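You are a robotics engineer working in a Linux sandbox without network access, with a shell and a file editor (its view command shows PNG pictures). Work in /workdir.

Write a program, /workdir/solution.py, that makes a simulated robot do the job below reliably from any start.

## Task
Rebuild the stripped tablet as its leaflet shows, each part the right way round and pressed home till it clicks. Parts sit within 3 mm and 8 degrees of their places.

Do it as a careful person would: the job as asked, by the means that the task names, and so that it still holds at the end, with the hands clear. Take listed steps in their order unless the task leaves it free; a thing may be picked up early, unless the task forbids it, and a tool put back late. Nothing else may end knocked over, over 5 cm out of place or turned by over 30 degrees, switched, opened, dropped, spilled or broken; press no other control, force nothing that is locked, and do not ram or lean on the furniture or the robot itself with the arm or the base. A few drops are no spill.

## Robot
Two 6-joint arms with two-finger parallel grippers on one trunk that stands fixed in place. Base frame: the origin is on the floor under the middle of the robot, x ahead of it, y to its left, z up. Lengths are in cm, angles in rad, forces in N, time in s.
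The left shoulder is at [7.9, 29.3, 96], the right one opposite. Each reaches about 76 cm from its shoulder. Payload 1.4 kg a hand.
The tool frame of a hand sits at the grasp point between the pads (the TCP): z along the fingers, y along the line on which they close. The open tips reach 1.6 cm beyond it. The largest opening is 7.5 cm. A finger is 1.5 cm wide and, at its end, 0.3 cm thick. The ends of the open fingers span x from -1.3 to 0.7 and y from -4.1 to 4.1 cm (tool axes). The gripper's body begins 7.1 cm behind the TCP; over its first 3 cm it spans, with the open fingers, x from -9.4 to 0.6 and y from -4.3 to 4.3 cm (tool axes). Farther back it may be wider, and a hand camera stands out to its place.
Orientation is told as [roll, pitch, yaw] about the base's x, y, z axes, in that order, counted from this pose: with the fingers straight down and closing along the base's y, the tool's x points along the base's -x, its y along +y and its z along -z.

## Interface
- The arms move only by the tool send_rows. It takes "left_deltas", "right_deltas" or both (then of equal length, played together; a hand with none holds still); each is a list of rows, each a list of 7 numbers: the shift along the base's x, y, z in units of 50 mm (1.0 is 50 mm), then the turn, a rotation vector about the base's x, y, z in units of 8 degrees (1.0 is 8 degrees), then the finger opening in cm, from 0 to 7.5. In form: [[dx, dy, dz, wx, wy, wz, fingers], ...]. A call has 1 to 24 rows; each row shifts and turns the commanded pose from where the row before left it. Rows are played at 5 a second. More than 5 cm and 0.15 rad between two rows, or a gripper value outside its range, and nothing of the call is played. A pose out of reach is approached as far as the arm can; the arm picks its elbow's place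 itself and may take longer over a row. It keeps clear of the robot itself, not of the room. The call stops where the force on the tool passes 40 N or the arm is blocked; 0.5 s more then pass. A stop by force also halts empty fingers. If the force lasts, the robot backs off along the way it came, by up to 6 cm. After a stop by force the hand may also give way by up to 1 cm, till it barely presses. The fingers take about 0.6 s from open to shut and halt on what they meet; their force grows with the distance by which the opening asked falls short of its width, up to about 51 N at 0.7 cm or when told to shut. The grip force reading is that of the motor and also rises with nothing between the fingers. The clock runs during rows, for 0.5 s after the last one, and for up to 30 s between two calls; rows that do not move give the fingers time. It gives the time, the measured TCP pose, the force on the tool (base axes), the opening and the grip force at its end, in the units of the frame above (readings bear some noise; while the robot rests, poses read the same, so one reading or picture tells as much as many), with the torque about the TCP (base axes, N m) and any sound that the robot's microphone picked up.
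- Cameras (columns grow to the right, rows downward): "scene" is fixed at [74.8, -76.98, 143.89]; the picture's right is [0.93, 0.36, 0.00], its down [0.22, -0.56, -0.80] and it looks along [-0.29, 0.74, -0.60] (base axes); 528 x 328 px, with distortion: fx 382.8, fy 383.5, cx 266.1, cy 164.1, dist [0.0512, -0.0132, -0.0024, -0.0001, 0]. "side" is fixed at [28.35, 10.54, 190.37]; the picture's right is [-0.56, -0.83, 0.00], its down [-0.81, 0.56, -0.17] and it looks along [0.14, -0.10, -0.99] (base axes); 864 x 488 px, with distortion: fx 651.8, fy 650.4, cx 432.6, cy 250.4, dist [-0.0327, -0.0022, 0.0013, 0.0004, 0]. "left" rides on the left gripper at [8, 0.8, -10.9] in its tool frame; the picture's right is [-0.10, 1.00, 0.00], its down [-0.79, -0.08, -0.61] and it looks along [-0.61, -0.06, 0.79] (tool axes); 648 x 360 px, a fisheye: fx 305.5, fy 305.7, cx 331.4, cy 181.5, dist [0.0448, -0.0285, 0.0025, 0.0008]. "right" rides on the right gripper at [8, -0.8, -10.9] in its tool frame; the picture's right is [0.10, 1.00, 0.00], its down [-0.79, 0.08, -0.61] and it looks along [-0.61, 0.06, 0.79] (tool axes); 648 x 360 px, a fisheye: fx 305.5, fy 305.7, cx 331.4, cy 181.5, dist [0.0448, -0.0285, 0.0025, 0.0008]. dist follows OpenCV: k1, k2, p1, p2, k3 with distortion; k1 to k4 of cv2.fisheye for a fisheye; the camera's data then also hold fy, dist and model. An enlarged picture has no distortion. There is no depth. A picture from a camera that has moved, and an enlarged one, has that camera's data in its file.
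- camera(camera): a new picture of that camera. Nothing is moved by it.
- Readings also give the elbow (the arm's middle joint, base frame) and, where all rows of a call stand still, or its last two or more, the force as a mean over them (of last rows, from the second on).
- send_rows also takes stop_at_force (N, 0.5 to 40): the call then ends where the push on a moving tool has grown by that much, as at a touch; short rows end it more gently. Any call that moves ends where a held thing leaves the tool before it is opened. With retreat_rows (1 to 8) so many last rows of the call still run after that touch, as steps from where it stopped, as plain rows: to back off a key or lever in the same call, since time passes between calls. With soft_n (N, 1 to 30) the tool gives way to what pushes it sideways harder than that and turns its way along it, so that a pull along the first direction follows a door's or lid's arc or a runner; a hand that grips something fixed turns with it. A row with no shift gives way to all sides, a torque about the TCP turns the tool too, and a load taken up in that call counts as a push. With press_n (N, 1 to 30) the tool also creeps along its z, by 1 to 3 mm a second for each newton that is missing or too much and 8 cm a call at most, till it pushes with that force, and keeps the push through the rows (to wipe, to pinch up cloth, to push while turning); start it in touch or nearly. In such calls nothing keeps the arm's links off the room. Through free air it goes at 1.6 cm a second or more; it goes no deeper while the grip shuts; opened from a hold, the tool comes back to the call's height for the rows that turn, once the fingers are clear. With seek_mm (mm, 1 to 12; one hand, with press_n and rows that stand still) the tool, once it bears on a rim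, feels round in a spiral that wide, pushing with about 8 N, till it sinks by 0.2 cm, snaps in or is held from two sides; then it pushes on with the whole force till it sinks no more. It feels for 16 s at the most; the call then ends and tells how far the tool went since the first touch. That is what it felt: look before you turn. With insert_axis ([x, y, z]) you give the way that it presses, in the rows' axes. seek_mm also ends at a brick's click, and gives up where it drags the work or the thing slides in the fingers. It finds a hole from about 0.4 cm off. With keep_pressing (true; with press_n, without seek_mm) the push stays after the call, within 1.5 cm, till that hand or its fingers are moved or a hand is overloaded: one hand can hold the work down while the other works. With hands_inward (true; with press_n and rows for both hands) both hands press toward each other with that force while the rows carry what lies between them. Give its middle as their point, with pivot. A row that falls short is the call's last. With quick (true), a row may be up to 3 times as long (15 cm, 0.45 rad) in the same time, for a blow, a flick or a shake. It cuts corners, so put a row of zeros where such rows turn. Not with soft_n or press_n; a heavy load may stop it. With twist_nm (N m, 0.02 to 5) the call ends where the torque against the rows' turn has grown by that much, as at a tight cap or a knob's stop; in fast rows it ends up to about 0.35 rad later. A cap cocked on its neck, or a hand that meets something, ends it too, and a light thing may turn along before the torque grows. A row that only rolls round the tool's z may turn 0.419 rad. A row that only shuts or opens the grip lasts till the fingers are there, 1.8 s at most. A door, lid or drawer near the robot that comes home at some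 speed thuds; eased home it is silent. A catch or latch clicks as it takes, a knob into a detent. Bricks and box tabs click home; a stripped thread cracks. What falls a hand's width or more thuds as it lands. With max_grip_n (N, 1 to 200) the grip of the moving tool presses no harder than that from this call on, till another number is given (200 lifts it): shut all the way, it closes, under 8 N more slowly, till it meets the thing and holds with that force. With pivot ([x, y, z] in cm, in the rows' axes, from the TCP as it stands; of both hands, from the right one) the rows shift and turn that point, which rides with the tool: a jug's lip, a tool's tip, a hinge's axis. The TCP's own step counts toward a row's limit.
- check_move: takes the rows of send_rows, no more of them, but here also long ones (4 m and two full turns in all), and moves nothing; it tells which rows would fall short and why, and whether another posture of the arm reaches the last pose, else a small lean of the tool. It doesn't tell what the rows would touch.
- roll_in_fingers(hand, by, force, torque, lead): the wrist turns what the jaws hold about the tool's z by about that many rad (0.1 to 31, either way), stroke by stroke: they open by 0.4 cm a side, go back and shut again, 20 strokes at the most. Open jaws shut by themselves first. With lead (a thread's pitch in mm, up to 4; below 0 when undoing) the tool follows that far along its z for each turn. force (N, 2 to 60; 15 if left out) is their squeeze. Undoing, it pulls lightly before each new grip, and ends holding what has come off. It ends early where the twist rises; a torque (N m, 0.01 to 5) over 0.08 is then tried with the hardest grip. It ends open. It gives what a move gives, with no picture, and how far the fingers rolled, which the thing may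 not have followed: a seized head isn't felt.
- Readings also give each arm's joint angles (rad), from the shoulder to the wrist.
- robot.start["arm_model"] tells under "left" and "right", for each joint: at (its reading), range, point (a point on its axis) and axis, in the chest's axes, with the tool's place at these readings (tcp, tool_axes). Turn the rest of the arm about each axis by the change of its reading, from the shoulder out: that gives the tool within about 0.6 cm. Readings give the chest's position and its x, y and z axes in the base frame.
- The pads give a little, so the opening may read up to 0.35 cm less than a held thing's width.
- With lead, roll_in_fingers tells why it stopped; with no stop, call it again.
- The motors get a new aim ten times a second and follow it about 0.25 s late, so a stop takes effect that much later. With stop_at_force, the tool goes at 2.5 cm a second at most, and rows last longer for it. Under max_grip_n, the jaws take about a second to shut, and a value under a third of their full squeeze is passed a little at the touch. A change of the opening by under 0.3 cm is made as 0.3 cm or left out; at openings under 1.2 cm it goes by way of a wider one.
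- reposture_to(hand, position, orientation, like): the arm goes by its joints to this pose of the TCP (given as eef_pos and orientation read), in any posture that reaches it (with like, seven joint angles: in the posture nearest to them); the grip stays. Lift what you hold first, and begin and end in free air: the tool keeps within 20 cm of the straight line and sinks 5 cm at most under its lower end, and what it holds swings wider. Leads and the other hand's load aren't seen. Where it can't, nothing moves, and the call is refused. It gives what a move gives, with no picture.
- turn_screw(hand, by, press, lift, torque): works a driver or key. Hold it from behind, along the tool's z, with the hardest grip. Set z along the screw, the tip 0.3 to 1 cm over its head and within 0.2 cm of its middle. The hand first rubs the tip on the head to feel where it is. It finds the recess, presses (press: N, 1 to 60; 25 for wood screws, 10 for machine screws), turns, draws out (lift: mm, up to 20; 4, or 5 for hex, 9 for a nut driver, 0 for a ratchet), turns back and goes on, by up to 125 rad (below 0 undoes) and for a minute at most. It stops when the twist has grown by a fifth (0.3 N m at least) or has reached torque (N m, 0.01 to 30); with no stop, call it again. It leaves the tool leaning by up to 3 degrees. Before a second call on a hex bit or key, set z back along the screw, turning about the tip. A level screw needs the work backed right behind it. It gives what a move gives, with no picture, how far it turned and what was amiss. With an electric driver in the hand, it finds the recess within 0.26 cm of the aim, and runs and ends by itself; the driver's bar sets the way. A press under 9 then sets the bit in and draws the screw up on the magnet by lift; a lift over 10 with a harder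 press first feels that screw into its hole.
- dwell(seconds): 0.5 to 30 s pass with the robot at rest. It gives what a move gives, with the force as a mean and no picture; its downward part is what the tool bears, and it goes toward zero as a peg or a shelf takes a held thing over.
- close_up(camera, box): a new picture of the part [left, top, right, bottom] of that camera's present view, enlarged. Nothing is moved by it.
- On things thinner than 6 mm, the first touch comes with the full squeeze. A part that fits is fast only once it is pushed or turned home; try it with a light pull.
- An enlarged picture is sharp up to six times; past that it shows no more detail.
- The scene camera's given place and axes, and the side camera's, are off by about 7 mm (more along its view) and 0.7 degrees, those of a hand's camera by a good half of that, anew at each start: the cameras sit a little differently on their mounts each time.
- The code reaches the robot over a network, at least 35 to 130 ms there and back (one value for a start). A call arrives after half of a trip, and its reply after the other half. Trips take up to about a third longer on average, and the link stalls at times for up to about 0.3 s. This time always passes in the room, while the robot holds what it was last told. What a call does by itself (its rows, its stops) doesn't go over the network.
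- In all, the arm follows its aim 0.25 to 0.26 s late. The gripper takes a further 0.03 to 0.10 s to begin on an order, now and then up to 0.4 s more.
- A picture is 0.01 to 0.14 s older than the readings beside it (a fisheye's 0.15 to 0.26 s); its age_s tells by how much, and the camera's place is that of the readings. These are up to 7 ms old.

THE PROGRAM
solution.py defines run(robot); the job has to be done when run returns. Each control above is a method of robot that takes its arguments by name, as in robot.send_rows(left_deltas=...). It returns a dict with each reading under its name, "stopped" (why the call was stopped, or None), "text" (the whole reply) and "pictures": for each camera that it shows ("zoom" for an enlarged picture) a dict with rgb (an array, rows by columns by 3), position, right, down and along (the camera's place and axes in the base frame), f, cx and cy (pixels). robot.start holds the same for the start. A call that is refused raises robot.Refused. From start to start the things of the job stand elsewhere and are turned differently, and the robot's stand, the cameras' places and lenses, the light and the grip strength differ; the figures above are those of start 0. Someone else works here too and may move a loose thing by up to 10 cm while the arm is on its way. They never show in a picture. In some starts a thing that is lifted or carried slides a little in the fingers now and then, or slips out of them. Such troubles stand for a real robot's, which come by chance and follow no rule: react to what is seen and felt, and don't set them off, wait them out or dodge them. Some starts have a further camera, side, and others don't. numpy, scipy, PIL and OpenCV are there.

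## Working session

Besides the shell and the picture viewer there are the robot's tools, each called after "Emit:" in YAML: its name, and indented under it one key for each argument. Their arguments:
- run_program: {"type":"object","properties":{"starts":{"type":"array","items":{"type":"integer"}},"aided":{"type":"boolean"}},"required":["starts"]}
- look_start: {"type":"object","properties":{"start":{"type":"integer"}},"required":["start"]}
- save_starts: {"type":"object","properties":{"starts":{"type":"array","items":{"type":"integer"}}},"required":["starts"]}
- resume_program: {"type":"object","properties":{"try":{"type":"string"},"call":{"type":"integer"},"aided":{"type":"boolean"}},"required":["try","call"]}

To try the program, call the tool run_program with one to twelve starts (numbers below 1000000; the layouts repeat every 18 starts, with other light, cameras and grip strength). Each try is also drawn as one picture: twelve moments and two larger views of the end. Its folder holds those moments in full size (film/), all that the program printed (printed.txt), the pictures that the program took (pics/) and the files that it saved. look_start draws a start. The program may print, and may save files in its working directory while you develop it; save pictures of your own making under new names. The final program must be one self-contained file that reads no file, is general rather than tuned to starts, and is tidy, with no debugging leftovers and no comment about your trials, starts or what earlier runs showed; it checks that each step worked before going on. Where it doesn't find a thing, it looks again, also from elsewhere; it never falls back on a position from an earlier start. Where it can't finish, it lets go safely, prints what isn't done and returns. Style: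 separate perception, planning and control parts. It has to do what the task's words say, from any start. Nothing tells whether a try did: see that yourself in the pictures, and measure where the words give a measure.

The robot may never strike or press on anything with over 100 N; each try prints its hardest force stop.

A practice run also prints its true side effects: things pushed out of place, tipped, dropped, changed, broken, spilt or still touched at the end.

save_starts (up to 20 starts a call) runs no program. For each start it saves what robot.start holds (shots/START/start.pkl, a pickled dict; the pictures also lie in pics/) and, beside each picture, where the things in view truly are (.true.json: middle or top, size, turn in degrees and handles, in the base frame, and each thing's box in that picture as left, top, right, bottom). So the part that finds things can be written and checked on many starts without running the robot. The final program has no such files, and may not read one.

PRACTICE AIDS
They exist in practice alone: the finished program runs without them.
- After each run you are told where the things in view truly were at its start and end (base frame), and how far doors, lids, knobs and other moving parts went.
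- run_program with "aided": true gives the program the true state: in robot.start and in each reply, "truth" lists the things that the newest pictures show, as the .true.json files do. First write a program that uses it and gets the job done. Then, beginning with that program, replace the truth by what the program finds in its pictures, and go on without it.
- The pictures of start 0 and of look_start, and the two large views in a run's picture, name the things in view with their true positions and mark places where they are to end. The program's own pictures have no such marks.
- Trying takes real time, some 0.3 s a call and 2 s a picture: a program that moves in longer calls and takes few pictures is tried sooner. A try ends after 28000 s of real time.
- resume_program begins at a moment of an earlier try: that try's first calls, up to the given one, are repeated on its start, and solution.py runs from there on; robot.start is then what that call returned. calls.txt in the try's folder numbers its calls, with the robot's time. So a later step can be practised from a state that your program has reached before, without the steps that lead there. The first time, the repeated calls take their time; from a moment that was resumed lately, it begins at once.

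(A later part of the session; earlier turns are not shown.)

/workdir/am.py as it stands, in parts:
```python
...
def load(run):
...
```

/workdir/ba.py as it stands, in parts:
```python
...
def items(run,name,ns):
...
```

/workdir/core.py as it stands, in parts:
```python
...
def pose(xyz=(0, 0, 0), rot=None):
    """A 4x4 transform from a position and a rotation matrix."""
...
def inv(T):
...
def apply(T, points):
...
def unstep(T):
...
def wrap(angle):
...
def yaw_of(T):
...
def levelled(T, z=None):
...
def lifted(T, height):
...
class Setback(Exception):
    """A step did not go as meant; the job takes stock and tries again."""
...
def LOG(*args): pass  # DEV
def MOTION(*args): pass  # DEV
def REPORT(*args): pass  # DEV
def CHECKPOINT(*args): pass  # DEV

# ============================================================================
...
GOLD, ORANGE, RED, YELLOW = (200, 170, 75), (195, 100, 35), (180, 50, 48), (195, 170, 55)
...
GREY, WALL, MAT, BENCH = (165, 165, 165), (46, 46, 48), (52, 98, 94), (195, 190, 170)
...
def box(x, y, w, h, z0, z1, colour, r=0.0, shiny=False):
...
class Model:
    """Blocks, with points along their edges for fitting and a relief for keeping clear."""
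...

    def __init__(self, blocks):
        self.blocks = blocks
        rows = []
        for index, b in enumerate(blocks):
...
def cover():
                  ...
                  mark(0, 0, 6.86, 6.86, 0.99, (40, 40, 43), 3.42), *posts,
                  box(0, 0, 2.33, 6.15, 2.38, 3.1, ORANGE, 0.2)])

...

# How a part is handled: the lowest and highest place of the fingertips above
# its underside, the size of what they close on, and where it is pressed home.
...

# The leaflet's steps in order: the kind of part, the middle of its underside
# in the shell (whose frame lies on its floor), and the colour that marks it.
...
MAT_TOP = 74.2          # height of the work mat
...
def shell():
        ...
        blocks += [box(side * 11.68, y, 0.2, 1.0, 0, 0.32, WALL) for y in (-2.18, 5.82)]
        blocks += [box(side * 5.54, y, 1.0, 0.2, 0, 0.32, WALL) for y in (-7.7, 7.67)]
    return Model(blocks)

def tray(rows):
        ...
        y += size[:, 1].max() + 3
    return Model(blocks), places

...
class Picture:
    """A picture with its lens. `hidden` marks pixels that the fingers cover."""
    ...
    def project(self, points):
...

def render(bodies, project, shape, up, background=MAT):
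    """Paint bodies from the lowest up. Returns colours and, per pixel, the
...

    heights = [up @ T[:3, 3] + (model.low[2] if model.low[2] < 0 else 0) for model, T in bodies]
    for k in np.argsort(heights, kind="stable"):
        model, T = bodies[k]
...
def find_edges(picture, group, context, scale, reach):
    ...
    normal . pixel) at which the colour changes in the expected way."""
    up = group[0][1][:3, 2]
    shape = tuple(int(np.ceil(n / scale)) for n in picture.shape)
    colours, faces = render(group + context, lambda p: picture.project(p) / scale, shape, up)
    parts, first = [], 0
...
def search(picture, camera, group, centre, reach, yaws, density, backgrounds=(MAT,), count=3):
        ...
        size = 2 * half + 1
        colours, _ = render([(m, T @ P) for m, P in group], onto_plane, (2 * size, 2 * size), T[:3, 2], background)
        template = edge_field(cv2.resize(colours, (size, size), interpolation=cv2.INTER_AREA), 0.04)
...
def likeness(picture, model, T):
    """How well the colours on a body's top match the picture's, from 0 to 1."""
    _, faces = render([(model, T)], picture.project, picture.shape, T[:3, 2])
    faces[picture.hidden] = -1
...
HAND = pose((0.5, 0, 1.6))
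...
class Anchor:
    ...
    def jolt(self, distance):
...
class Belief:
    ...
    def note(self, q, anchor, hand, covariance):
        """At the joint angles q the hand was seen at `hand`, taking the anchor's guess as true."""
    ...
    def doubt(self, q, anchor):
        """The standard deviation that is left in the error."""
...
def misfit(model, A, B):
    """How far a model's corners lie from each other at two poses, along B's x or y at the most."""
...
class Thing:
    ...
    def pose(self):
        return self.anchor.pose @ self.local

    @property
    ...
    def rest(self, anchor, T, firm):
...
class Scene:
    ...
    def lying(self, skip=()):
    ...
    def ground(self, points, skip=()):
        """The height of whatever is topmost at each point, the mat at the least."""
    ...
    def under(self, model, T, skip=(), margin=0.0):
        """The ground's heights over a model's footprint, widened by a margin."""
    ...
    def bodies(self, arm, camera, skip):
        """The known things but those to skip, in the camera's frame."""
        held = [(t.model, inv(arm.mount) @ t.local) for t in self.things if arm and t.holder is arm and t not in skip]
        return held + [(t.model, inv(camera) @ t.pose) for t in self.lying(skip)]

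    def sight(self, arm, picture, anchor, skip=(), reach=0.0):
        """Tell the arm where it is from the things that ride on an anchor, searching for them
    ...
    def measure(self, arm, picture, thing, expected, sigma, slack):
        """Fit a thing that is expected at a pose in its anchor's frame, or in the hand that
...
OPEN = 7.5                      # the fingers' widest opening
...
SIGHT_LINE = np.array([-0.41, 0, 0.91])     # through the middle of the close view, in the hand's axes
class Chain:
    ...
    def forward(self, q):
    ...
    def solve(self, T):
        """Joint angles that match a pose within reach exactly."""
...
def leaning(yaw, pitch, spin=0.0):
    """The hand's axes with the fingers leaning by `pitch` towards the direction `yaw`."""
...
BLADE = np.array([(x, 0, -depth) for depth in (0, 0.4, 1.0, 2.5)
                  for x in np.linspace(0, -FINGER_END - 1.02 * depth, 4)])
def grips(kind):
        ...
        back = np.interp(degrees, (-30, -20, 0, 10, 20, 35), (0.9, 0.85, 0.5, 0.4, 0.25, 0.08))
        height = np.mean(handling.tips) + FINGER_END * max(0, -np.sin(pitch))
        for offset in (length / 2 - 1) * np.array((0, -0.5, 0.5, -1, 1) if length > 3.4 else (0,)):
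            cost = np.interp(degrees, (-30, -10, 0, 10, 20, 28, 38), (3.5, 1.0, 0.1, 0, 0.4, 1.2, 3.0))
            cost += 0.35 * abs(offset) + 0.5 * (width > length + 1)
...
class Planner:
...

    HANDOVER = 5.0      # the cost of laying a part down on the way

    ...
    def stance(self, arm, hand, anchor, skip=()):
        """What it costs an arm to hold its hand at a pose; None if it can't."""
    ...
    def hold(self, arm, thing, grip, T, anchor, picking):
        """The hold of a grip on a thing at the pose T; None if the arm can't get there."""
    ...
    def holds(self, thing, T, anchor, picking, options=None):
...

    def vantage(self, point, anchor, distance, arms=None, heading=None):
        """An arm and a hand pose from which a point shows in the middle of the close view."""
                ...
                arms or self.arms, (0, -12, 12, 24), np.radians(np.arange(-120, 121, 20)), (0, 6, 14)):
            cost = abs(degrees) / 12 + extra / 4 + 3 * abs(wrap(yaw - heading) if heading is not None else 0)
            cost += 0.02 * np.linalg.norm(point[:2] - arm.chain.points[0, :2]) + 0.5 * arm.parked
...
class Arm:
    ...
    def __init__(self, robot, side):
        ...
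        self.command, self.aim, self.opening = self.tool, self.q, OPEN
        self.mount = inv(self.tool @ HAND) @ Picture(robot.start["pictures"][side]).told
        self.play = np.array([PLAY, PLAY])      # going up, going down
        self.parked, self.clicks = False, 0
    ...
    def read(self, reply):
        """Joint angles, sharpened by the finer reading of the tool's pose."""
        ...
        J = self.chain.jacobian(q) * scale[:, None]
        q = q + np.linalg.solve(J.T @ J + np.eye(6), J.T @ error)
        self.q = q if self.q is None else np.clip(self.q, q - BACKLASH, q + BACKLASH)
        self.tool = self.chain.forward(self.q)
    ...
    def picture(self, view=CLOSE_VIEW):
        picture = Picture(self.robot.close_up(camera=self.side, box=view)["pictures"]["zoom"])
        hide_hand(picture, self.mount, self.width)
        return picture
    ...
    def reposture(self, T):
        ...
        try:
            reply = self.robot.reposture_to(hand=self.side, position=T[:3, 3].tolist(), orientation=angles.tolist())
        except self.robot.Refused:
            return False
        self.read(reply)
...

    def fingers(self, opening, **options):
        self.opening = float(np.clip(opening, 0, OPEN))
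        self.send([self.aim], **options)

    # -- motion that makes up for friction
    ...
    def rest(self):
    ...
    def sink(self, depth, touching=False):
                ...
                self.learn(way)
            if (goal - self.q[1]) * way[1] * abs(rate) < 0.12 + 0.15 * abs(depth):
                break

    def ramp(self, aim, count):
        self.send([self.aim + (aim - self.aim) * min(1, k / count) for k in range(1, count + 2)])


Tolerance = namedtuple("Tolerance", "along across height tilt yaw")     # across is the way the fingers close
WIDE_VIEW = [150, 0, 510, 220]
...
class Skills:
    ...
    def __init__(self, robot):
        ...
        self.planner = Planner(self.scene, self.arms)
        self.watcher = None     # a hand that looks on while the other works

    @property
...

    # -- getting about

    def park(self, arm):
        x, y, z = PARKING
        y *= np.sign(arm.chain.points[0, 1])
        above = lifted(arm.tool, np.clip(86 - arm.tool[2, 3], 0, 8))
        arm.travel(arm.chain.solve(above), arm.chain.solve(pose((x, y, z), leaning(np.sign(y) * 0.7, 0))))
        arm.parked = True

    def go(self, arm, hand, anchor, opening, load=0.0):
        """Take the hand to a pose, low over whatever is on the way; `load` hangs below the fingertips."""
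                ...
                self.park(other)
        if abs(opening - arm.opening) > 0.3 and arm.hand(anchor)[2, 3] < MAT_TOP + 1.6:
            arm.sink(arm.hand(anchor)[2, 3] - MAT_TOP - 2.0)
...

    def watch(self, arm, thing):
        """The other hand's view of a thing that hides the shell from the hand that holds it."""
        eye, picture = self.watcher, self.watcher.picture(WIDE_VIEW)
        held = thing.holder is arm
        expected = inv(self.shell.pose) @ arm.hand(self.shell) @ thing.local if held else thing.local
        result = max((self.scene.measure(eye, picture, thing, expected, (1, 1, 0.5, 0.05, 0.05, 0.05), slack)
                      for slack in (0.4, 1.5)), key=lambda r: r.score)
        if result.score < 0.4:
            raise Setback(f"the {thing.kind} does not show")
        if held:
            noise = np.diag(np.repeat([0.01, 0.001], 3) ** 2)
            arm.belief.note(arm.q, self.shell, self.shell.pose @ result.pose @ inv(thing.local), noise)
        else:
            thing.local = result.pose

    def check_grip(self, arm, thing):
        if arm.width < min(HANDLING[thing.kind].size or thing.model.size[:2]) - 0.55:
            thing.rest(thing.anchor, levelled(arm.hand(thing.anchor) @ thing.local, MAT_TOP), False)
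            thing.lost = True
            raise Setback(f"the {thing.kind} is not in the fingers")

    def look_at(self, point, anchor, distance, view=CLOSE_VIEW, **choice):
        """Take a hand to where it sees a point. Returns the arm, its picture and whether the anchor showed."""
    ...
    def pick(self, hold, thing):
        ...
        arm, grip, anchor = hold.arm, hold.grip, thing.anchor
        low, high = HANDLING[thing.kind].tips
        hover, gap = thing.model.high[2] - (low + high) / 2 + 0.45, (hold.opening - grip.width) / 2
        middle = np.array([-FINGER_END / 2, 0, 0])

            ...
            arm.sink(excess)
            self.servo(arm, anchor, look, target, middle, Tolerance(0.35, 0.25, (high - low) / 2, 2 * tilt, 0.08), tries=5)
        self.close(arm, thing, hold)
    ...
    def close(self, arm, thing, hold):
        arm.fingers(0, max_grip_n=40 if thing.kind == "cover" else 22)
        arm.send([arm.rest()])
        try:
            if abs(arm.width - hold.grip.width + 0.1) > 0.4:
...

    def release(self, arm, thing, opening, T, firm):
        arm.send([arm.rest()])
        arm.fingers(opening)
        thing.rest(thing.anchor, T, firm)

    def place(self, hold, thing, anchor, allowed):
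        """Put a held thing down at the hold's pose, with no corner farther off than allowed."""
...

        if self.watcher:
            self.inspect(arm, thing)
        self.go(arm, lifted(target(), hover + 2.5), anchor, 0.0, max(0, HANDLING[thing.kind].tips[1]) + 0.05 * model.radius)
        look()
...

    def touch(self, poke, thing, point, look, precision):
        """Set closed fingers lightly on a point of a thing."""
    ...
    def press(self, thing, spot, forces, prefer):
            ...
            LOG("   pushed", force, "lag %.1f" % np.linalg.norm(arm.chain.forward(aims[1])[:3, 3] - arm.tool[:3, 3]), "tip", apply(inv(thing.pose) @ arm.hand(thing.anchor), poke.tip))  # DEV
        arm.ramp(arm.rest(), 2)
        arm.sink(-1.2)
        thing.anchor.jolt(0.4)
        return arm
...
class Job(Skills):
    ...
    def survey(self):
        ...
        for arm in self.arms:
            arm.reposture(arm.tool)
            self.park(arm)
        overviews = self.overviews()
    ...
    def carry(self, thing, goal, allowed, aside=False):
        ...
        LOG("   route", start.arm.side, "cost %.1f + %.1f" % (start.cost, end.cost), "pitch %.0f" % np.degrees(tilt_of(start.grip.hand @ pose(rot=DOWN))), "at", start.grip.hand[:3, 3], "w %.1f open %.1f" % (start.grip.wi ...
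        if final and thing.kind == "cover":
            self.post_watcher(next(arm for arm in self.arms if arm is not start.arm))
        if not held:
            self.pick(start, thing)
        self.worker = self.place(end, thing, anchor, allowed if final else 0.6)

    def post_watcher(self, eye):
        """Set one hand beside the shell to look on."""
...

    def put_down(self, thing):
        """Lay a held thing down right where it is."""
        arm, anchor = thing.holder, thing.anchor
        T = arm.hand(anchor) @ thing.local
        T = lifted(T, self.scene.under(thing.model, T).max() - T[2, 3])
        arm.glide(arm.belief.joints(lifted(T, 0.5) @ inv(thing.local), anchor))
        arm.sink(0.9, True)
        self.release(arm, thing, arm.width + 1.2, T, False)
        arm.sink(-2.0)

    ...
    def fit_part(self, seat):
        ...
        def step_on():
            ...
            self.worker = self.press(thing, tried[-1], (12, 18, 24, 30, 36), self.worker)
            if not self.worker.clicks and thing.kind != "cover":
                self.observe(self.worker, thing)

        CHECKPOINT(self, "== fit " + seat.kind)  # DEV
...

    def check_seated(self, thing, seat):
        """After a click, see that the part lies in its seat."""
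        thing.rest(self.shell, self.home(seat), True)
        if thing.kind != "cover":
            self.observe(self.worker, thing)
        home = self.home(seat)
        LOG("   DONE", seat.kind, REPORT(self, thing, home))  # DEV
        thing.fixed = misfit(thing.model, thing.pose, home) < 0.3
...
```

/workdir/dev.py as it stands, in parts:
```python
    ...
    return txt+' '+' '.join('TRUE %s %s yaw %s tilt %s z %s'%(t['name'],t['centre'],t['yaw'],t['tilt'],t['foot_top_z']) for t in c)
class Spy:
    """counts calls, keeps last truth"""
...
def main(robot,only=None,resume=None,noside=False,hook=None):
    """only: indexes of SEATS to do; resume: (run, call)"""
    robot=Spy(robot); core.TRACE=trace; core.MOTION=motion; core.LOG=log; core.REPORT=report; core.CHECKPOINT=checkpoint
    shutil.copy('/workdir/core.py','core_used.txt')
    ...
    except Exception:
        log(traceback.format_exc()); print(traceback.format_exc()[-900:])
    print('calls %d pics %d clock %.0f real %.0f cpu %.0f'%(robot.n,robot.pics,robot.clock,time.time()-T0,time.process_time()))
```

```bash
cd /workdir && cp -r src src_020 && cat > e2.py <<'E'
from ed import *
# painter order
sub('10','''    def __init__(self, blocks):
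        self.blocks = blocks
''','''    def __init__(self, blocks, level=0.0):
        self.blocks = blocks
        self.level = level      # it is painted over whatever lies lower than this above its underside
''')
sub('10','''box(0, 0, 2.33, 6.15, 2.38, 3.1, ORANGE, 0.2)])''','''box(0, 0, 2.33, 6.15, 2.38, 3.1, ORANGE, 0.2)], top)''')
sub('10','''for y in (-7.7, 7.67)]
    return Model(blocks)''','''for y in (-7.7, 7.67)]
    return Model(blocks, -9)''')
sub('10','''    return Model(blocks), places''','''    return Model(blocks, -9), places''')
sub('20','def render(bodies, project, shape, up, background=MAT):','def render(bodies, project, shape, background=MAT):')
sub('20','''    heights = [up @ T[:3, 3] + (model.low[2] if model.low[2] < 0 else 0) for model, T in bodies]
    for k in np.argsort(heights, kind="stable"):''','''    up = min(bodies, key=lambda body: body[0].level)[1][:3, 2]
    for k in np.argsort([up @ T[:3, 3] + model.level for model, T in bodies], kind="stable"):''')
sub('20','''    up = group[0][1][:3, 2]
''','')
sub('20','picture.project(p) / scale, shape, up)','picture.project(p) / scale, shape)')
sub('20','(2 * size, 2 * size), T[:3, 2], background)','(2 * size, 2 * size), background)')
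sub('20','picture.project, picture.shape, T[:3, 2])','picture.project, picture.shape)')
# tips
between('10','# How a part is handled','# The leaflet\'s steps','''# How a part is handled: the height of the fingertips above its underside,
# the size of what they close on, and where it is pressed home.
Handling = namedtuple("Handling", "tips size spots", defaults=(None, ((0, 0),)))
HANDLING = {
    "main board": Handling(-0.12), "socket board": Handling(-0.12, spots=((0, -0.4),)),
    "large can": Handling(-0.12), "small can": Handling(-0.12), "heat sink": Handling(-0.12),
    "ribbon": Handling(0.0, spots=((0, 0), (0, 5.0), (0, -5.0))),
    "modem": Handling(-0.06), "selfie camera": Handling(0.14), "rear camera": Handling(0.25),
    "motor": Handling(0.1), "headphone socket": Handling(0.17), "antenna": Handling(0.15),
    "speaker": Handling(0.25), "battery": Handling(0.24),
    "cover": Handling(1.9, (2.33, 6.15), ((0, 0), (-8, -3), (8, 3))),
}

''')
sub('35','height = np.mean(handling.tips) +','height = handling.tips +')
sub('35','(-30, -10, 0, 10, 20, 28, 38), (3.5, 1.0, 0.1, 0, 0.4, 1.2, 3.0))','(-30, -10, 0, 10, 20, 28, 38), (4.0, 1.0, 0.1, 0, 0.4, 1.5, 6.0))')
sub('35','HANDOVER = 5.0','HANDOVER = 4.0')
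sub('50','''        low, high = HANDLING[thing.kind].tips
        hover, gap = thing.model.high[2] - (low + high) / 2 + 0.45, (hold.opening - grip.width) / 2
''','''        hover, gap = thing.model.high[2] - HANDLING[thing.kind].tips + 0.5, (hold.opening - grip.width) / 2
''')
sub('50','''            self.servo(arm, anchor, look, target, middle, Tolerance(0.35, 0.25, (high - low) / 2, 2 * tilt, 0.08), tries=5)''',
'''            self.servo(arm, anchor, look, lambda: lifted(target(), -0.09), middle,
                       Tolerance(0.35, 0.25, 0.2, 2 * tilt, 0.08), tries=5)''')
sub('50','''        arm.fingers(0, max_grip_n=40 if thing.kind == "cover" else 22)
        arm.send([arm.rest()])
''','''        arm.fingers(0, max_grip_n=40 if thing.kind == "cover" else 22)
''')
sub('50','''    def release(self, arm, thing, opening, T, firm):
        arm.send([arm.rest()])
        arm.fingers(opening)
        thing.rest(thing.anchor, T, firm)

''','')
sub('60','''        self.release(arm, thing, arm.width + 1.2, T, False)
''','''        arm.fingers(arm.width + 1.2)
        thing.rest(anchor, T, False)
''')
# arm
sub('40','''        picture = Picture(self.robot.close_up(camera=self.side, box=view)["pictures"]["zoom"])
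''','''        reply = self.robot.close_up(camera=self.side, box=view)
        self.read(reply)
        picture = Picture(reply["pictures"]["zoom"])
''')
sub('40','''        try:
            reply = self.robot.reposture_to(hand=self.side, position=T[:3, 3].tolist(), orientation=angles.tolist())
''','''        try:
            reply = self.robot.reposture_to(hand=self.side, position=T[:3, 3].tolist(), orientation=angles.tolist(),
                                            like=np.insert(self.q, 2, 0).tolist())
''')
sub('40','''    def fingers(self, opening, **options):
        self.opening = float(np.clip(opening, 0, OPEN))
        self.send([self.aim], **options)
''','''    def synchronise(self):
        """Set the command anew: hard pushes and the other arm's stops shift it unannounced."""
        self.reposture(self.chain.forward(self.rest()))

    def fingers(self, opening, **options):
        self.opening = float(np.clip(opening, 0, OPEN))
        self.send([self.rest()], **options)
''')
sub('40','''            if (goal - self.q[1]) * way[1] * abs(rate) < 0.12 + 0.15 * abs(depth):
                break
''','''            if (goal - self.q[1]) * way[1] * abs(rate) < 0.12 + 0.15 * abs(depth):
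                break
        self.relax()

    def relax(self):
        """Take the urge off the joints, so that none slips on later."""
        self.send([self.rest()])
''')
sub('50','''        y *= np.sign(arm.chain.points[0, 1])
''','''        y *= np.sign(arm.chain.points[0, 1])
        arm.synchronise()
''')
# things
sub('25','''        return self.anchor.pose @ self.local
''','''        return (self.holder.hand(self.anchor) if self.holder else self.anchor.pose) @ self.local
''')
sub('25','''        held = [(t.model, inv(arm.mount) @ t.local) for t in self.things if arm and t.holder is arm and t not in skip]
        return held + [(t.model, inv(camera) @ t.pose) for t in self.lying(skip)]
''','''        return [(t.model, inv(arm.mount) @ t.local if t.holder is arm else inv(camera) @ t.pose)
                for t in self.things if not t.lost and t not in skip]
''')
# go
between('50','    def go(self','        if abs(opening - arm.opening)','''    def go(self, arm, hand, anchor, opening, load=0.0, alone=True):
        """Take the hand to a pose, low over whatever is on the way; `load` hangs below the fingertips."""
        if alone and not self.other(arm).parked:
            self.park(self.other(arm))
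        arm.synchronise()
''')
sub('50','''    # -- getting about
''','''    def other(self, arm):
        return self.arms[arm is self.arms[0]]

    # -- getting about
''')
sub('50','''        self.watcher = None     # a hand that looks on while the other works
''','')
between('50','    def watch(self','    def check_grip','''    def watch(self, arm, thing):
        """Update where the cover is, which hides the shell from the hand above it, by the other hand's view."""
        eye = self.other(arm)
        if eye.parked:
            self.go(eye, self.planner.post(eye), self.shell, OPEN, alone=False)
            eye.relax()
        picture = eye.picture()
        if not self.scene.sight(eye, picture, self.shell, reach=5.0 * (not eye.belief.doubt(eye.q, self.shell)[0] < 0.15)):
            LOG("   shell not seen")  # DEV
        expected = inv(self.shell.pose) @ thing.pose
        result = max((self.scene.measure(eye, picture, thing, expected, (1, 1, 0.5, 0.05, 0.05, 0.05), slack)
                      for slack in (0.4, 1.5)), key=lambda r: r.score)
        if result.score < 0.4:
            raise Setback(f"the {thing.kind} does not show")
        if thing.holder:
            noise = np.diag(np.repeat([0.01, 0.001], 3) ** 2)
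            arm.belief.note(arm.q, self.shell, self.shell.pose @ result.pose @ inv(thing.local), noise)
        else:
            thing.local = result.pose
        LOG("   watch", unstep(result.pose), TRUTH(thing))  # DEV

''')
sub('50','levelled(arm.hand(thing.anchor) @ thing.local, MAT_TOP)','levelled(thing.pose, MAT_TOP)')
between('50','    def place(self','    def touch(','''    def place(self, hold, thing, anchor, allowed, watched=False):
        """Put a held thing down at the hold's pose, with no corner farther off than allowed."""
        arm, model = hold.arm, thing.model
        thing.anchor, floor = anchor, apply(hold.pose, model.corners)[:, 2].min()
        tips = apply(hold.pose @ inv(thing.local), np.vstack([BLADE[:4] + (0, side * (arm.width / 2 + 0.2), 0) for side in (-1, 1)]))
        drop = np.clip((self.scene.ground(tips) - tips[:, 2]).max(), 0, 0.5)    # the fingertips land first by so much
        goal, hover = lifted(hold.pose, drop), 0.5 + 0.03 * model.radius
        tolerance = Tolerance(0.45 * allowed, 0.45 * allowed, 0.22, min(0.05, 0.2 / model.radius), 0.4 * allowed / model.radius)

        def target():
            return goal @ inv(thing.local)

        def gap():
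            return apply(thing.pose, model.corners)[:, 2].min() - floor - drop

        def look():
            self.watch(arm, thing) if watched else self.inspect(arm, thing)

        if watched:
            self.inspect(arm, thing)
        self.go(arm, lifted(target(), hover + 2.5 + 2 * watched), anchor, 0.0, max(0, HANDLING[thing.kind].tips) + 0.2 + 0.05 * model.radius)
        look()
        self.glide(arm, lifted(target(), hover), anchor)
        for attempt in range(5):
            self.servo(arm, anchor, look, target, thing.local[:3, 3], tolerance, hover)
            for _ in range(3):
                arm.sink(gap() + 0.13 + 1.5 * arm.belief.doubt(arm.q, anchor)[2], True)
                look()
                LOG("   landed", unstep(inv(goal) @ thing.pose), "gap %.2f drop %.2f" % (gap(), drop))  # DEV
                if gap() < 0.13:
                    break
            if misfit(model, thing.pose, goal) < allowed * (1 + 0.1 * attempt):
                break
            if attempt < 4:
                arm.sink(gap() - hover)
        T = levelled(thing.pose, floor)
        arm.fingers(hold.opening)
        thing.rest(anchor, T, thing.kind != "cover")
        anchor.jolt(0.1)
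        arm.sink(HANDLING[thing.kind].tips - model.high[2] - 0.9)
        self.watch(arm, thing) if watched else self.observe(arm, thing)
        LOG("   lies", unstep(inv(levelled(goal, floor)) @ thing.pose))  # DEV
        return arm

''')
sub('50','''        arm.ramp(arm.rest(), 2)
        arm.sink(-1.2)
''','''        arm.ramp(arm.rest(), 2)
        arm.sink(-1.2)
''')
between('60','        if final and thing.kind == "cover":','    def put_down','''        if not held:
            self.pick(start, thing)
        self.worker = self.place(end, thing, anchor, allowed if final else 0.6, final and thing.kind == "cover")

''')
sub('60','        T = arm.hand(anchor) @ thing.local\n        T = lifted(T, self.scene.under(thing.model, T).max() - T[2, 3])','        T = lifted(thing.pose, self.scene.under(thing.model, thing.pose).max() - thing.pose[2, 3])')
sub('60','''            if self.watcher:
                self.watcher, thing.firm = None, True
''','''            thing.firm = True
''')
sub('60','''            if not self.worker.clicks and thing.kind != "cover":
                self.observe(self.worker, thing)
''','''            if not self.worker.clicks:
                self.look_over(thing)
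''')
sub('60','''        if thing.kind != "cover":
            self.observe(self.worker, thing)
        home = self.home(seat)
''','''        self.look_over(thing)
        home = self.home(seat)
''')
sub('60','''    def check_seated(self''','''    def look_over(self, thing):
        """See how a part lies after it has been pressed."""
        if thing.kind == "cover":
            thing.firm = False
            self.watch(self.worker, thing)
        else:
            self.observe(self.worker, thing)

    def check_seated(self''')
sub('60','''            arm.reposture(arm.tool)
''','')
sub('35','''    def vantage(self, point, anchor, distance, arms=None, heading=None):''','''    def post(self, eye):
        """A hand pose beside the shell from which it sees in under a cover that the other hand holds."""
        shell, side, options = self.scene.bases["shell"], np.sign(eye.chain.points[0, 1]), []
        for swing, degrees, distance in itertools.product((0.55, 0.3, 0, -0.3), (26, 18, 32), (36, 42)):
            R = leaning(yaw_of(shell.pose) + (swing if side > 0 else np.pi - swing), np.radians(degrees))
            hand = pose(apply(shell.pose, (-4 * side, 0, 0)) - R @ (eye.mount[:3, 3] + distance * SIGHT_LINE), R)
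            cost = self.stance(eye, hand, shell.anchor)
            if cost is not None:
                options.append((cost - 2 * abs(swing) + abs(degrees - 26) / 8 + distance / 6, hand))
        if not options:
            raise Setback("nowhere to look from")
        return min(options, key=lambda option: option[0])[1]

    def vantage(self, point, anchor, distance, arms=None):''')
sub('35',''' + extra / 4 + 3 * abs(wrap(yaw - heading) if heading is not None else 0)''',' + extra / 4')
sub('00','def REPORT(*args): pass  # DEV\n','def REPORT(*args): pass  # DEV\ndef TRUTH(*args): pass  # DEV\n')
E
python e2.py && python - <<'E'
s=open('/workdir/dev.py').read()
s=s.replace("class Spy:",'''def truth(thing):
    t={k:v for x in SPY[0].truth or [] for k in ('cover','shell') for v in [x] if k in x['name']}
    return ' '.join('%s %s %s %s %s'%(k,v['centre'],v['yaw'],v['tilt'],v['foot_top_z']) for k,v in t.items())
class Spy:''').replace("core.REPORT=report;","core.REPORT=report; core.TRUTH=truth;")
open('/workdir/dev.py','w').write(s)
E
python build.py; grep -n "watcher\|render(" src/* show.py t18.py | cut -c1-160; python - <<'E'
import pickle,glob,json
f=sorted(glob.glob('/workdir/shots/*/pics/*side.true.json'))[0]
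for t in json.load(open(f)) if isinstance(json.load(open(f)),list) else json.load(open(f))['things']: print(str(t)[:260]) if 'cover' in t['name'] or 'shell' in t['name'] else 0
E
```

```text
src/20_vision.py:58:def render(bodies, project, shape, background=MAT):
src/20_vision.py:99:    colours, faces = render(group + context, lambda p: picture.project(p) / scale, shape)
src/20_vision.py:221:        colours, _ = render([(m, T @ P) for m, P in group], onto_plane, (2 * size, 2 * size), background)
src/20_vision.py:242:    _, faces = render([(model, T)], picture.project, picture.shape)
```

```bash
cd /workdir && python build.py dev "only=[17]" && python - <<'E'
import glob,json
f=sorted(glob.glob('/workdir/shots/*/pics/*side.true.json'))[0]
d=json.load(open(f)); print(type(d), [t['name'] for t in (d if isinstance(d,list) else list(d.values())[0])])
E
```

```text
Traceback (most recent call last):
  File "<stdin>", line 3, in <module>
TypeError: 'float' object is not iterable
```

Emit:
run_program:
  starts: [10,19,25,0]
  aided: true

```text
start 10: the program ran to its end; ended at 46 s after 29 calls; force stops 0; side effects: none; picture: runs/021_start10/film.png
truly, at the start (base frame, cm): tablet main board middle [34.0, -19.3, 75.6], turned -82.0 degrees; tablet socket board middle [35.4, -29.0, 75.7], turned -82.0 degrees; large shield can middle [27.1, -16.8, 75.5], turned -82.0 degrees; small shield can middle [27.8, -22.0, 75.5], turned -82.0 degrees; copper heat sink middle [28.8, -28.6, 75.5], turned -82.0 degrees; tablet ribbon middle [46.3, -32.1, 75.6], turned -82.0 degrees; rear camera middle [23.2, 46.9, 75.8], turned -89.0 degrees; selfie camera middle [23.3, 42.7, 75.7], turned -89.0 degrees; modem middle [29.8, -35.4, 75.6], turned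 -82.0 degrees; headphone socket middle [23.3, 38.3, 75.7], turned -89.0 degrees; vibration motor middle [36.3, -34.8, 75.6], turned -82.0 degrees; antenna middle [23.4, 33.1, 75.7], turned -89.0 degrees; antenna middle [29.1, 34.8, 75.7], turned -89.0 degrees; tablet speaker middle [29.0, 45.2, 75.8], turned -89.0 degrees; tablet speaker middle [29.1, 40.2, 75.8], turned -89.0 degrees; tablet battery middle [54.2, 4.8, 74.5], turned -64.0 degrees
truly, at the end (base frame, cm): tablet main board middle [34.0, -19.3, 75.6], turned -82.0 degrees; tablet socket board middle [35.4, -29.0, 75.7], turned -82.0 degrees; large shield can middle [27.1, -16.8, 75.5], turned -82.0 degrees; small shield can middle [27.8, -22.0, 75.5], turned -82.0 degrees; copper heat sink middle [28.8, -28.6, 75.5], turned -82.0 degrees; tablet ribbon middle [46.3, -32.1, 75.6], turned -82.0 degrees; rear camera middle [23.2, 46.9, 75.8], turned -89.0 degrees; selfie camera middle [23.3, 42.7, 75.7], turned -89.0 degrees; modem middle [29.8, -35.4, 75.6], turned -82.0 degrees; headphone socket middle [23.3, 38.3, 75.7], turned -89.0 degrees; vibration motor middle [36.3, -34.8, 75.6], turned -82.0 degrees; antenna middle [23.4, 33.1, 75.7], turned -89.0 degrees; antenna middle [29.1, 34.8, 75.7], turned -89.0 degrees; tablet speaker middle [29.0, 45.2, 75.8], turned -89.0 degrees; tablet speaker middle [29.1, 40.2, 75.8], turned -89.0 degrees; tablet battery middle [54.2, 4.8, 74.5], turned -64.0 degrees
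recent call last):
  File "/workdir/dev.py", line 62, in main
    else: job.run()
          ~~~~~~~^^
  File "/workdir/core.py", line 2041, in run
    self.survey()
    ~~~~~~~~~~~^^
  File "/workdir/core.py", line 1847, in survey
    self.calibrate(arm)
    ~~~~~~~~~~~~~~^^^^^
  File "/workdir/core.py", line 1869, in calibrate
    pictures.append(arm.picture())
                    ~~~~~~~~~~~^^
  File "/workdir/core.py", line 1298, in picture
    self.read(reply)
    ~~~~~~~~~^^^^^^^
  File "/workdir/core.py", line 1280, in read
    q, position, angles, self.width = (np.array(reply[f"{self.side}_{name}"], float)
    ^^^^^^^^^^^^^^^^^^^^^^^^^^^^^^^
  File "/workdir/core.py", line 1280, in <genexpr>
    q, position, angles, self.width = (np.array(reply[f"{self.side}_{name}"], float)
                                                ~~~~~^^^^^^^^^^^^^^^^^^^^^^^
KeyError: 'left_joint angles'

calls 29 pics 23 clock 46 real 87 cpu 34

start 19: the program ran to its end; ended at 46 s after 29 calls; force stops 0; side effects: none; picture: runs/021_start19/film.png
truly, at the start (base frame, cm): tablet main board middle [35.1, -15.2, 75.6], turned -90.0 degrees; tablet socket board middle [35.1, -25.0, 75.7], turned -90.0 degrees; large shield can middle [28.6, -11.7, 75.5], turned -90.0 degrees; small shield can middle [28.6, -16.9, 75.5], turned -90.0 degrees; copper heat sink middle [28.6, -23.6, 75.5], turned -90.0 degrees; tablet ribbon middle [45.5, -29.6, 75.6], turned -90.0 degrees; rear camera middle [27.3, 49.4, 75.8], turned -94.0 degrees; selfie camera middle [27.0, 45.2, 75.7], turned -94.0 degrees; modem middle [28.6, -30.5, 75.6], turned -90.0 degrees; headphone socket middle [26.7, 40.8, 75.7], turned -94.0 degrees; vibration motor middle [35.1, -30.8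, 75.6], turned -90.0 degrees; antenna middle [26.3, 35.7, 75.7], turned -94.0 degrees; antenna middle [32.1, 36.8, 75.7], turned -94.0 degrees; tablet speaker middle [32.9, 47.2, 75.8], turned -94.0 degrees; tablet speaker middle [32.5, 42.2, 75.8], turned -94.0 degrees; tablet battery middle [28.5, 7.6, 74.9], turned -143.0 degrees
truly, at the end (base frame, cm): tablet main board middle [35.1, -15.2, 75.6], turned -90.0 degrees; tablet socket board middle [35.1, -25.0, 75.7], turned -90.0 degrees; large shield can middle [28.6, -11.7, 75.5], turned -90.0 degrees; small shield can middle [28.6, -16.9, 75.5], turned -90.0 degrees; copper heat sink middle [28.6, -23.6, 75.5], turned -90.0 degrees; tablet ribbon middle [45.5, -29.6, 75.6], turned -90.0 degrees; rear camera middle [27.3, 49.4, 75.8], turned -94.0 degrees; selfie camera middle [27.0, 45.2, 75.7], turned -94.0 degrees; modem middle [28.6, -30.5, 75.6], turned -90.0 degrees; headphone socket middle [26.7, 40.8, 75.7], turned -94.0 degrees; vibration motor middle [35.1, -30.8, 75.6], turned -90.0 degrees; antenna middle [26.3, 35.7, 75.7], turned -94.0 degrees; antenna middle [32.1, 36.8, 75.7], turned -94.0 degrees; tablet speaker middle [32.9, 47.2, 75.8], turned -94.0 degrees; tablet speaker middle [32.5, 42.2, 75.8], turned -94.0 degrees; tablet battery middle [28.5, 7.6, 74.9], turned -143.0 degrees
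recent call last):
  File "/workdir/dev.py", line 62, in main
    else: job.run()
          ~~~~~~~^^
  File "/workdir/core.py", line 2041, in run
    self.survey()
    ~~~~~~~~~~~^^
  File "/workdir/core.py", line 1847, in survey
    self.calibrate(arm)
    ~~~~~~~~~~~~~~^^^^^
  File "/workdir/core.py", line 1869, in calibrate
    pictures.append(arm.picture())
                    ~~~~~~~~~~~^^
  File "/workdir/core.py", line 1298, in picture
    self.read(reply)
    ~~~~~~~~~^^^^^^^
  File "/workdir/core.py", line 1280, in read
    q, position, angles, self.width = (np.array(reply[f"{self.side}_{name}"], float)
    ^^^^^^^^^^^^^^^^^^^^^^^^^^^^^^^
  File "/workdir/core.py", line 1280, in <genexpr>
    q, position, angles, self.width = (np.array(reply[f"{self.side}_{name}"], float)
                                                ~~~~~^^^^^^^^^^^^^^^^^^^^^^^
KeyError: 'left_joint angles'

calls 29 pics 23 clock 46 real 93 cpu 33

start 25: the program ran to its end; ended at 50 s after 29 calls; force stops 0; side effects: none; picture: runs/021_start25/film.png
truly, at the start (base frame, cm): tablet main board middle [47.2, -3.1, 75.6], turned -84.0 degrees; tablet socket board middle [48.3, -12.8, 75.7], turned -84.0 degrees; large shield can middle [40.3, -0.4, 75.5], turned -84.0 degrees; small shield can middle [40.9, -5.5, 75.5], turned -84.0 degrees; copper heat sink middle [41.7, -12.2, 75.5], turned -84.0 degrees; tablet ribbon middle [59.1, -16.3, 75.6], turned -84.0 degrees; rear camera middle [28.3, 50.2, 75.8], turned -69.0 degrees; selfie camera middle [29.9, 46.2, 75.7], turned -69.0 degrees; modem middle [42.4, -19.1, 75.6], turned -84.0 degrees; headphone socket middle [31.4, 42.2, 75.7], turned -69.0 degrees; vibration motor middle [48.9, -18.7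, 75.6], turned -84.0 degrees; antenna middle [33.3, 37.3, 75.7], turned -69.0 degrees; antenna middle [38.1, 40.8, 75.7], turned -69.0 degrees; tablet speaker middle [34.3, 50.5, 75.8], turned -69.0 degrees; tablet speaker middle [36.2, 45.9, 75.8], turned -69.0 degrees; tablet battery middle [61.0, 10.9, 74.5], turned 147.0 degrees
truly, at the end (base frame, cm): tablet main board middle [47.2, -3.1, 75.6], turned -84.0 degrees; tablet socket board middle [48.3, -12.8, 75.7], turned -84.0 degrees; large shield can middle [40.3, -0.4, 75.5], turned -84.0 degrees; small shield can middle [40.9, -5.5, 75.5], turned -84.0 degrees; copper heat sink middle [41.7, -12.2, 75.5], turned -84.0 degrees; tablet ribbon middle [59.1, -16.3, 75.6], turned -84.0 degrees; rear camera middle [28.3, 50.2, 75.8], turned -69.0 degrees; selfie camera middle [29.9, 46.2, 75.7], turned -69.0 degrees; modem middle [42.4, -19.1, 75.6], turned -84.0 degrees; headphone socket middle [31.4, 42.2, 75.7], turned -69.0 degrees; vibration motor middle [48.9, -18.7, 75.6], turned -84.0 degrees; antenna middle [33.3, 37.3, 75.7], turned -69.0 degrees; antenna middle [38.1, 40.8, 75.7], turned -69.0 degrees; tablet speaker middle [34.3, 50.5, 75.8], turned -69.0 degrees; tablet speaker middle [36.2, 45.9, 75.8], turned -69.0 degrees; tablet battery middle [61.0, 10.9, 74.5], turned 147.0 degrees
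recent call last):
  File "/workdir/dev.py", line 62, in main
    else: job.run()
          ~~~~~~~^^
  File "/workdir/core.py", line 2041, in run
    self.survey()
    ~~~~~~~~~~~^^
  File "/workdir/core.py", line 1847, in survey
    self.calibrate(arm)
    ~~~~~~~~~~~~~~^^^^^
  File "/workdir/core.py", line 1869, in calibrate
    pictures.append(arm.picture())
                    ~~~~~~~~~~~^^
  File "/workdir/core.py", line 1298, in picture
    self.read(reply)
    ~~~~~~~~~^^^^^^^
  File "/workdir/core.py", line 1280, in read
    q, position, angles, self.width = (np.array(reply[f"{self.side}_{name}"], float)
    ^^^^^^^^^^^^^^^^^^^^^^^^^^^^^^^
  File "/workdir/core.py", line 1280, in <genexpr>
    q, position, angles, self.width = (np.array(reply[f"{self.side}_{name}"], float)
                                                ~~~~~^^^^^^^^^^^^^^^^^^^^^^^
KeyError: 'left_joint angles'

calls 29 pics 23 clock 50 real 93 cpu 34

start 0: the program ran to its end; ended at 47 s after 29 calls; force stops 0; side effects: none; picture: runs/021_start0/film.png
truly, at the start (base frame, cm): tablet main board middle [55.5, -11.2, 75.6], turned -104.0 degrees; tablet socket board middle [53.0, -20.7, 75.7], turned -104.0 degrees; large shield can middle [50.0, -6.2, 75.5], turned -104.0 degrees; small shield can middle [48.7, -11.3, 75.5], turned -104.0 degrees; copper heat sink middle [47.1, -17.8, 75.5], turned -104.0 degrees; tablet ribbon middle [61.9, -27.9, 75.6], turned -106.0 degrees; rear camera middle [42.3, 49.1, 75.8], turned -80.0 degrees; selfie camera middle [43.1, 45.0, 75.7], turned -80.0 degrees; modem middle [45.4, -24.4, 75.6], turned -104.0 degrees; headphone socket middle [43.8, 40.7, 75.7], turned -80.0 degrees; vibration motor middle [51.6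, -26.3, 75.6], turned -104.0 degrees; antenna middle [44.8, 35.6, 75.7], turned -80.0 degrees; antenna middle [50.2, 38.1, 75.7], turned -80.0 degrees; tablet speaker middle [48.3, 48.3, 75.8], turned -80.0 degrees; tablet speaker middle [49.2, 43.4, 75.8], turned -80.0 degrees; tablet battery middle [63.9, -22.6, 75.7], turned 30.0 degrees
truly, at the end (base frame, cm): tablet main board middle [55.5, -11.2, 75.6], turned -104.0 degrees; tablet socket board middle [53.0, -20.7, 75.7], turned -104.0 degrees; large shield can middle [50.0, -6.2, 75.5], turned -104.0 degrees; small shield can middle [48.7, -11.3, 75.5], turned -104.0 degrees; copper heat sink middle [47.1, -17.8, 75.5], turned -104.0 degrees; tablet ribbon middle [61.9, -27.9, 75.6], turned -106.0 degrees; rear camera middle [42.3, 49.1, 75.8], turned -80.0 degrees; selfie camera middle [43.1, 45.0, 75.7], turned -80.0 degrees; modem middle [45.4, -24.4, 75.6], turned -104.0 degrees; headphone socket middle [43.8, 40.7, 75.7], turned -80.0 degrees; vibration motor middle [51.6, -26.3, 75.6], turned -104.0 degrees; antenna middle [44.8, 35.6, 75.7], turned -80.0 degrees; antenna middle [50.2, 38.1, 75.7], turned -80.0 degrees; tablet speaker middle [48.3, 48.3, 75.8], turned -80.0 degrees; tablet speaker middle [49.2, 43.4, 75.8], turned -80.0 degrees; tablet battery middle [63.9, -22.6, 75.7], turned 30.0 degrees
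recent call last):
  File "/workdir/dev.py", line 62, in main
    else: job.run()
          ~~~~~~~^^
  File "/workdir/core.py", line 2041, in run
    self.survey()
    ~~~~~~~~~~~^^
  File "/workdir/core.py", line 1847, in survey
    self.calibrate(arm)
    ~~~~~~~~~~~~~~^^^^^
  File "/workdir/core.py", line 1869, in calibrate
    pictures.append(arm.picture())
                    ~~~~~~~~~~~^^
  File "/workdir/core.py", line 1298, in picture
    self.read(reply)
    ~~~~~~~~~^^^^^^^
  File "/workdir/core.py", line 1280, in read
    q, position, angles, self.width = (np.array(reply[f"{self.side}_{name}"], float)
    ^^^^^^^^^^^^^^^^^^^^^^^^^^^^^^^
  File "/workdir/core.py", line 1280, in <genexpr>
    q, position, angles, self.width = (np.array(reply[f"{self.side}_{name}"], float)
                                                ~~~~~^^^^^^^^^^^^^^^^^^^^^^^
KeyError: 'left_joint angles'

calls 29 pics 23 clock 46 real 93 cpu 34
```

```bash
cd /workdir && ls runs/020_start10/pics | tail -3; cat $(ls runs/020_start10/pics/*.json | tail -1); cat > t20.py <<'E'
import pickle,glob,sys,numpy as np
from t15 import *
job=ck('020_start10',1026); start={}
A={a.side:a for a in job.arms}
M={}
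for f in sorted(glob.glob('runs/020_start10/tr/*.pkl'))[30::9]:
    d=pickle.load(open(f,'rb'))
    if d['side'] is None: continue
    a=A[d['side']]; m=inv(a.chain.forward(d['q']))@d['told']
    M.setdefault(d['side'],m)
    print(f[-8:],d['side'],(1e3*unstep(inv(M[d['side']])@m)).round(1))
E
python t20.py | tail -32
```

```text
992_zoom.png
996_zoom.json
996_zoom.png
{"position": [24.29, 11.03, 84.75], "right": [-0.1475, 0.989, -0.0086], "down": [0.4181, 0.0702, 0.9056], "along": [0.8963, 0.13, -0.4239], "f": 644.9, "cx": 327.8, "cy": 517.2, "age_s": 0.221}0094.pkl right [   7.3  -42.7 -111.     0.6   -1.8    2.2]
0103.pkl right [88.4 54.2 92.6 -0.3  1.7  0.4]
0112.pkl right [13.8 53.3 28.8 -0.2  1.2  0.6]
0121.pkl right [ 51.5  -6.8 -20.8  -0.3   0.5   0.8]
0130.pkl right [-48.  -12.5  -7.3  -0.7  -0.4   2. ]
0139.pkl right [-60.5 -14.4 -16.5  -0.   -1.3   3.5]
0148.pkl right [-85.5  32.4   8.1   0.8  -3.3   5.4]
0157.pkl right [-81.6 -21.1  -7.4  -0.6  -1.1   3.3]
0166.pkl left [69.1  3.4 33.  -1.4  1.7 -1.5]
0175.pkl left [-99.1  25.4  52.   -0.2  -1.3   1.7]
0184.pkl left [-92.6 111.6  78.    0.4   0.5  -3.1]
0193.pkl left [-43.2  65.6  64.7   0.3  -0.7  -3.5]
0202.pkl left [-39.6  37.2  58.9  -0.1   0.   -1.2]
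0211.pkl right [-77.6 -22.4 -50.2  -0.9  -2.    3.7]
0220.pkl right [-103.2   37.8   21.1   -0.8   -0.9    4. ]
0229.pkl left [-52.4 -14.9 -12.9   1.1   1.2  -0.8]
0238.pkl left [-15.1   4.6   6.8   0.5   0.4   0.4]
0247.pkl left [-71.3 -41.8 -14.5   0.9   2.   -1.3]
0256.pkl left [-18.3 -21.8   7.6   0.1   1.4   0.7]
0265.pkl left [-6.3 36.5 29.5 -0.  -1.3  1.7]
0274.pkl left [-47.4  35.8  16.5   0.4   0.    0.9]
0283.pkl left [-8.4 32.9 22.3 -0.   0.8 -1.6]
0292.pkl left [-31.1   6.6  30.5  -0.7   0.2  -1.1]
0301.pkl left [-46.    0.7  25.3  -0.5   0.   -0.3]
0310.pkl left [-30.3  43.8  55.   -0.9  -0.5  -0.6]
0319.pkl right [ 70.4  -9.9 -35.2  -1.3   2.1   1.1]
0328.pkl right [-122.3   40.2   63.7   -0.3   -2.5    3.7]
0337.pkl right [-116.1  -20.5  -14.7   -1.9   -1.8    4.3]
0346.pkl right [-17.4 -56.1 -55.   -0.5  -2.4   3.6]
0355.pkl left [-81.8  -7.1   2.6  -0.7  -1.2   0.6]
0364.pkl left [54.8 -7.  -2.2 -0.   1.8 -1.9]
0373.pkl left [-58.6  17.   14.   -0.6  -0.6   0.3]
```

```bash
cd /workdir && cat > e3.py <<'E'
from ed import *
sub('40','''        reply = self.robot.close_up(camera=self.side, box=view)
        self.read(reply)
        picture = Picture(reply["pictures"]["zoom"])
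''','''        picture = Picture(self.robot.close_up(camera=self.side, box=view)["pictures"]["zoom"])
        self.update(self.chain.solve(picture.told @ inv(self.told_mount)))
''')
sub('40','''        q = q + np.linalg.solve(J.T @ J + np.eye(6), J.T @ error)
''','''        self.update(q + np.linalg.solve(J.T @ J + np.eye(6), J.T @ error))

    def update(self, q):
''')
sub('40','''        self.mount = inv(self.tool @ HAND) @ Picture(robot.start["pictures"][side]).told
''','''        self.told_mount = inv(self.tool) @ Picture(robot.start["pictures"][side]).told
        self.mount = inv(HAND) @ self.told_mount
''')
E
python e3.py && python build.py dev "only=[17]" && sed -i 's/print(traceback.format_exc()\[-900:\])/print(traceback.format_exc()[-400:])/' dev.py
```

```text
(no output)
```

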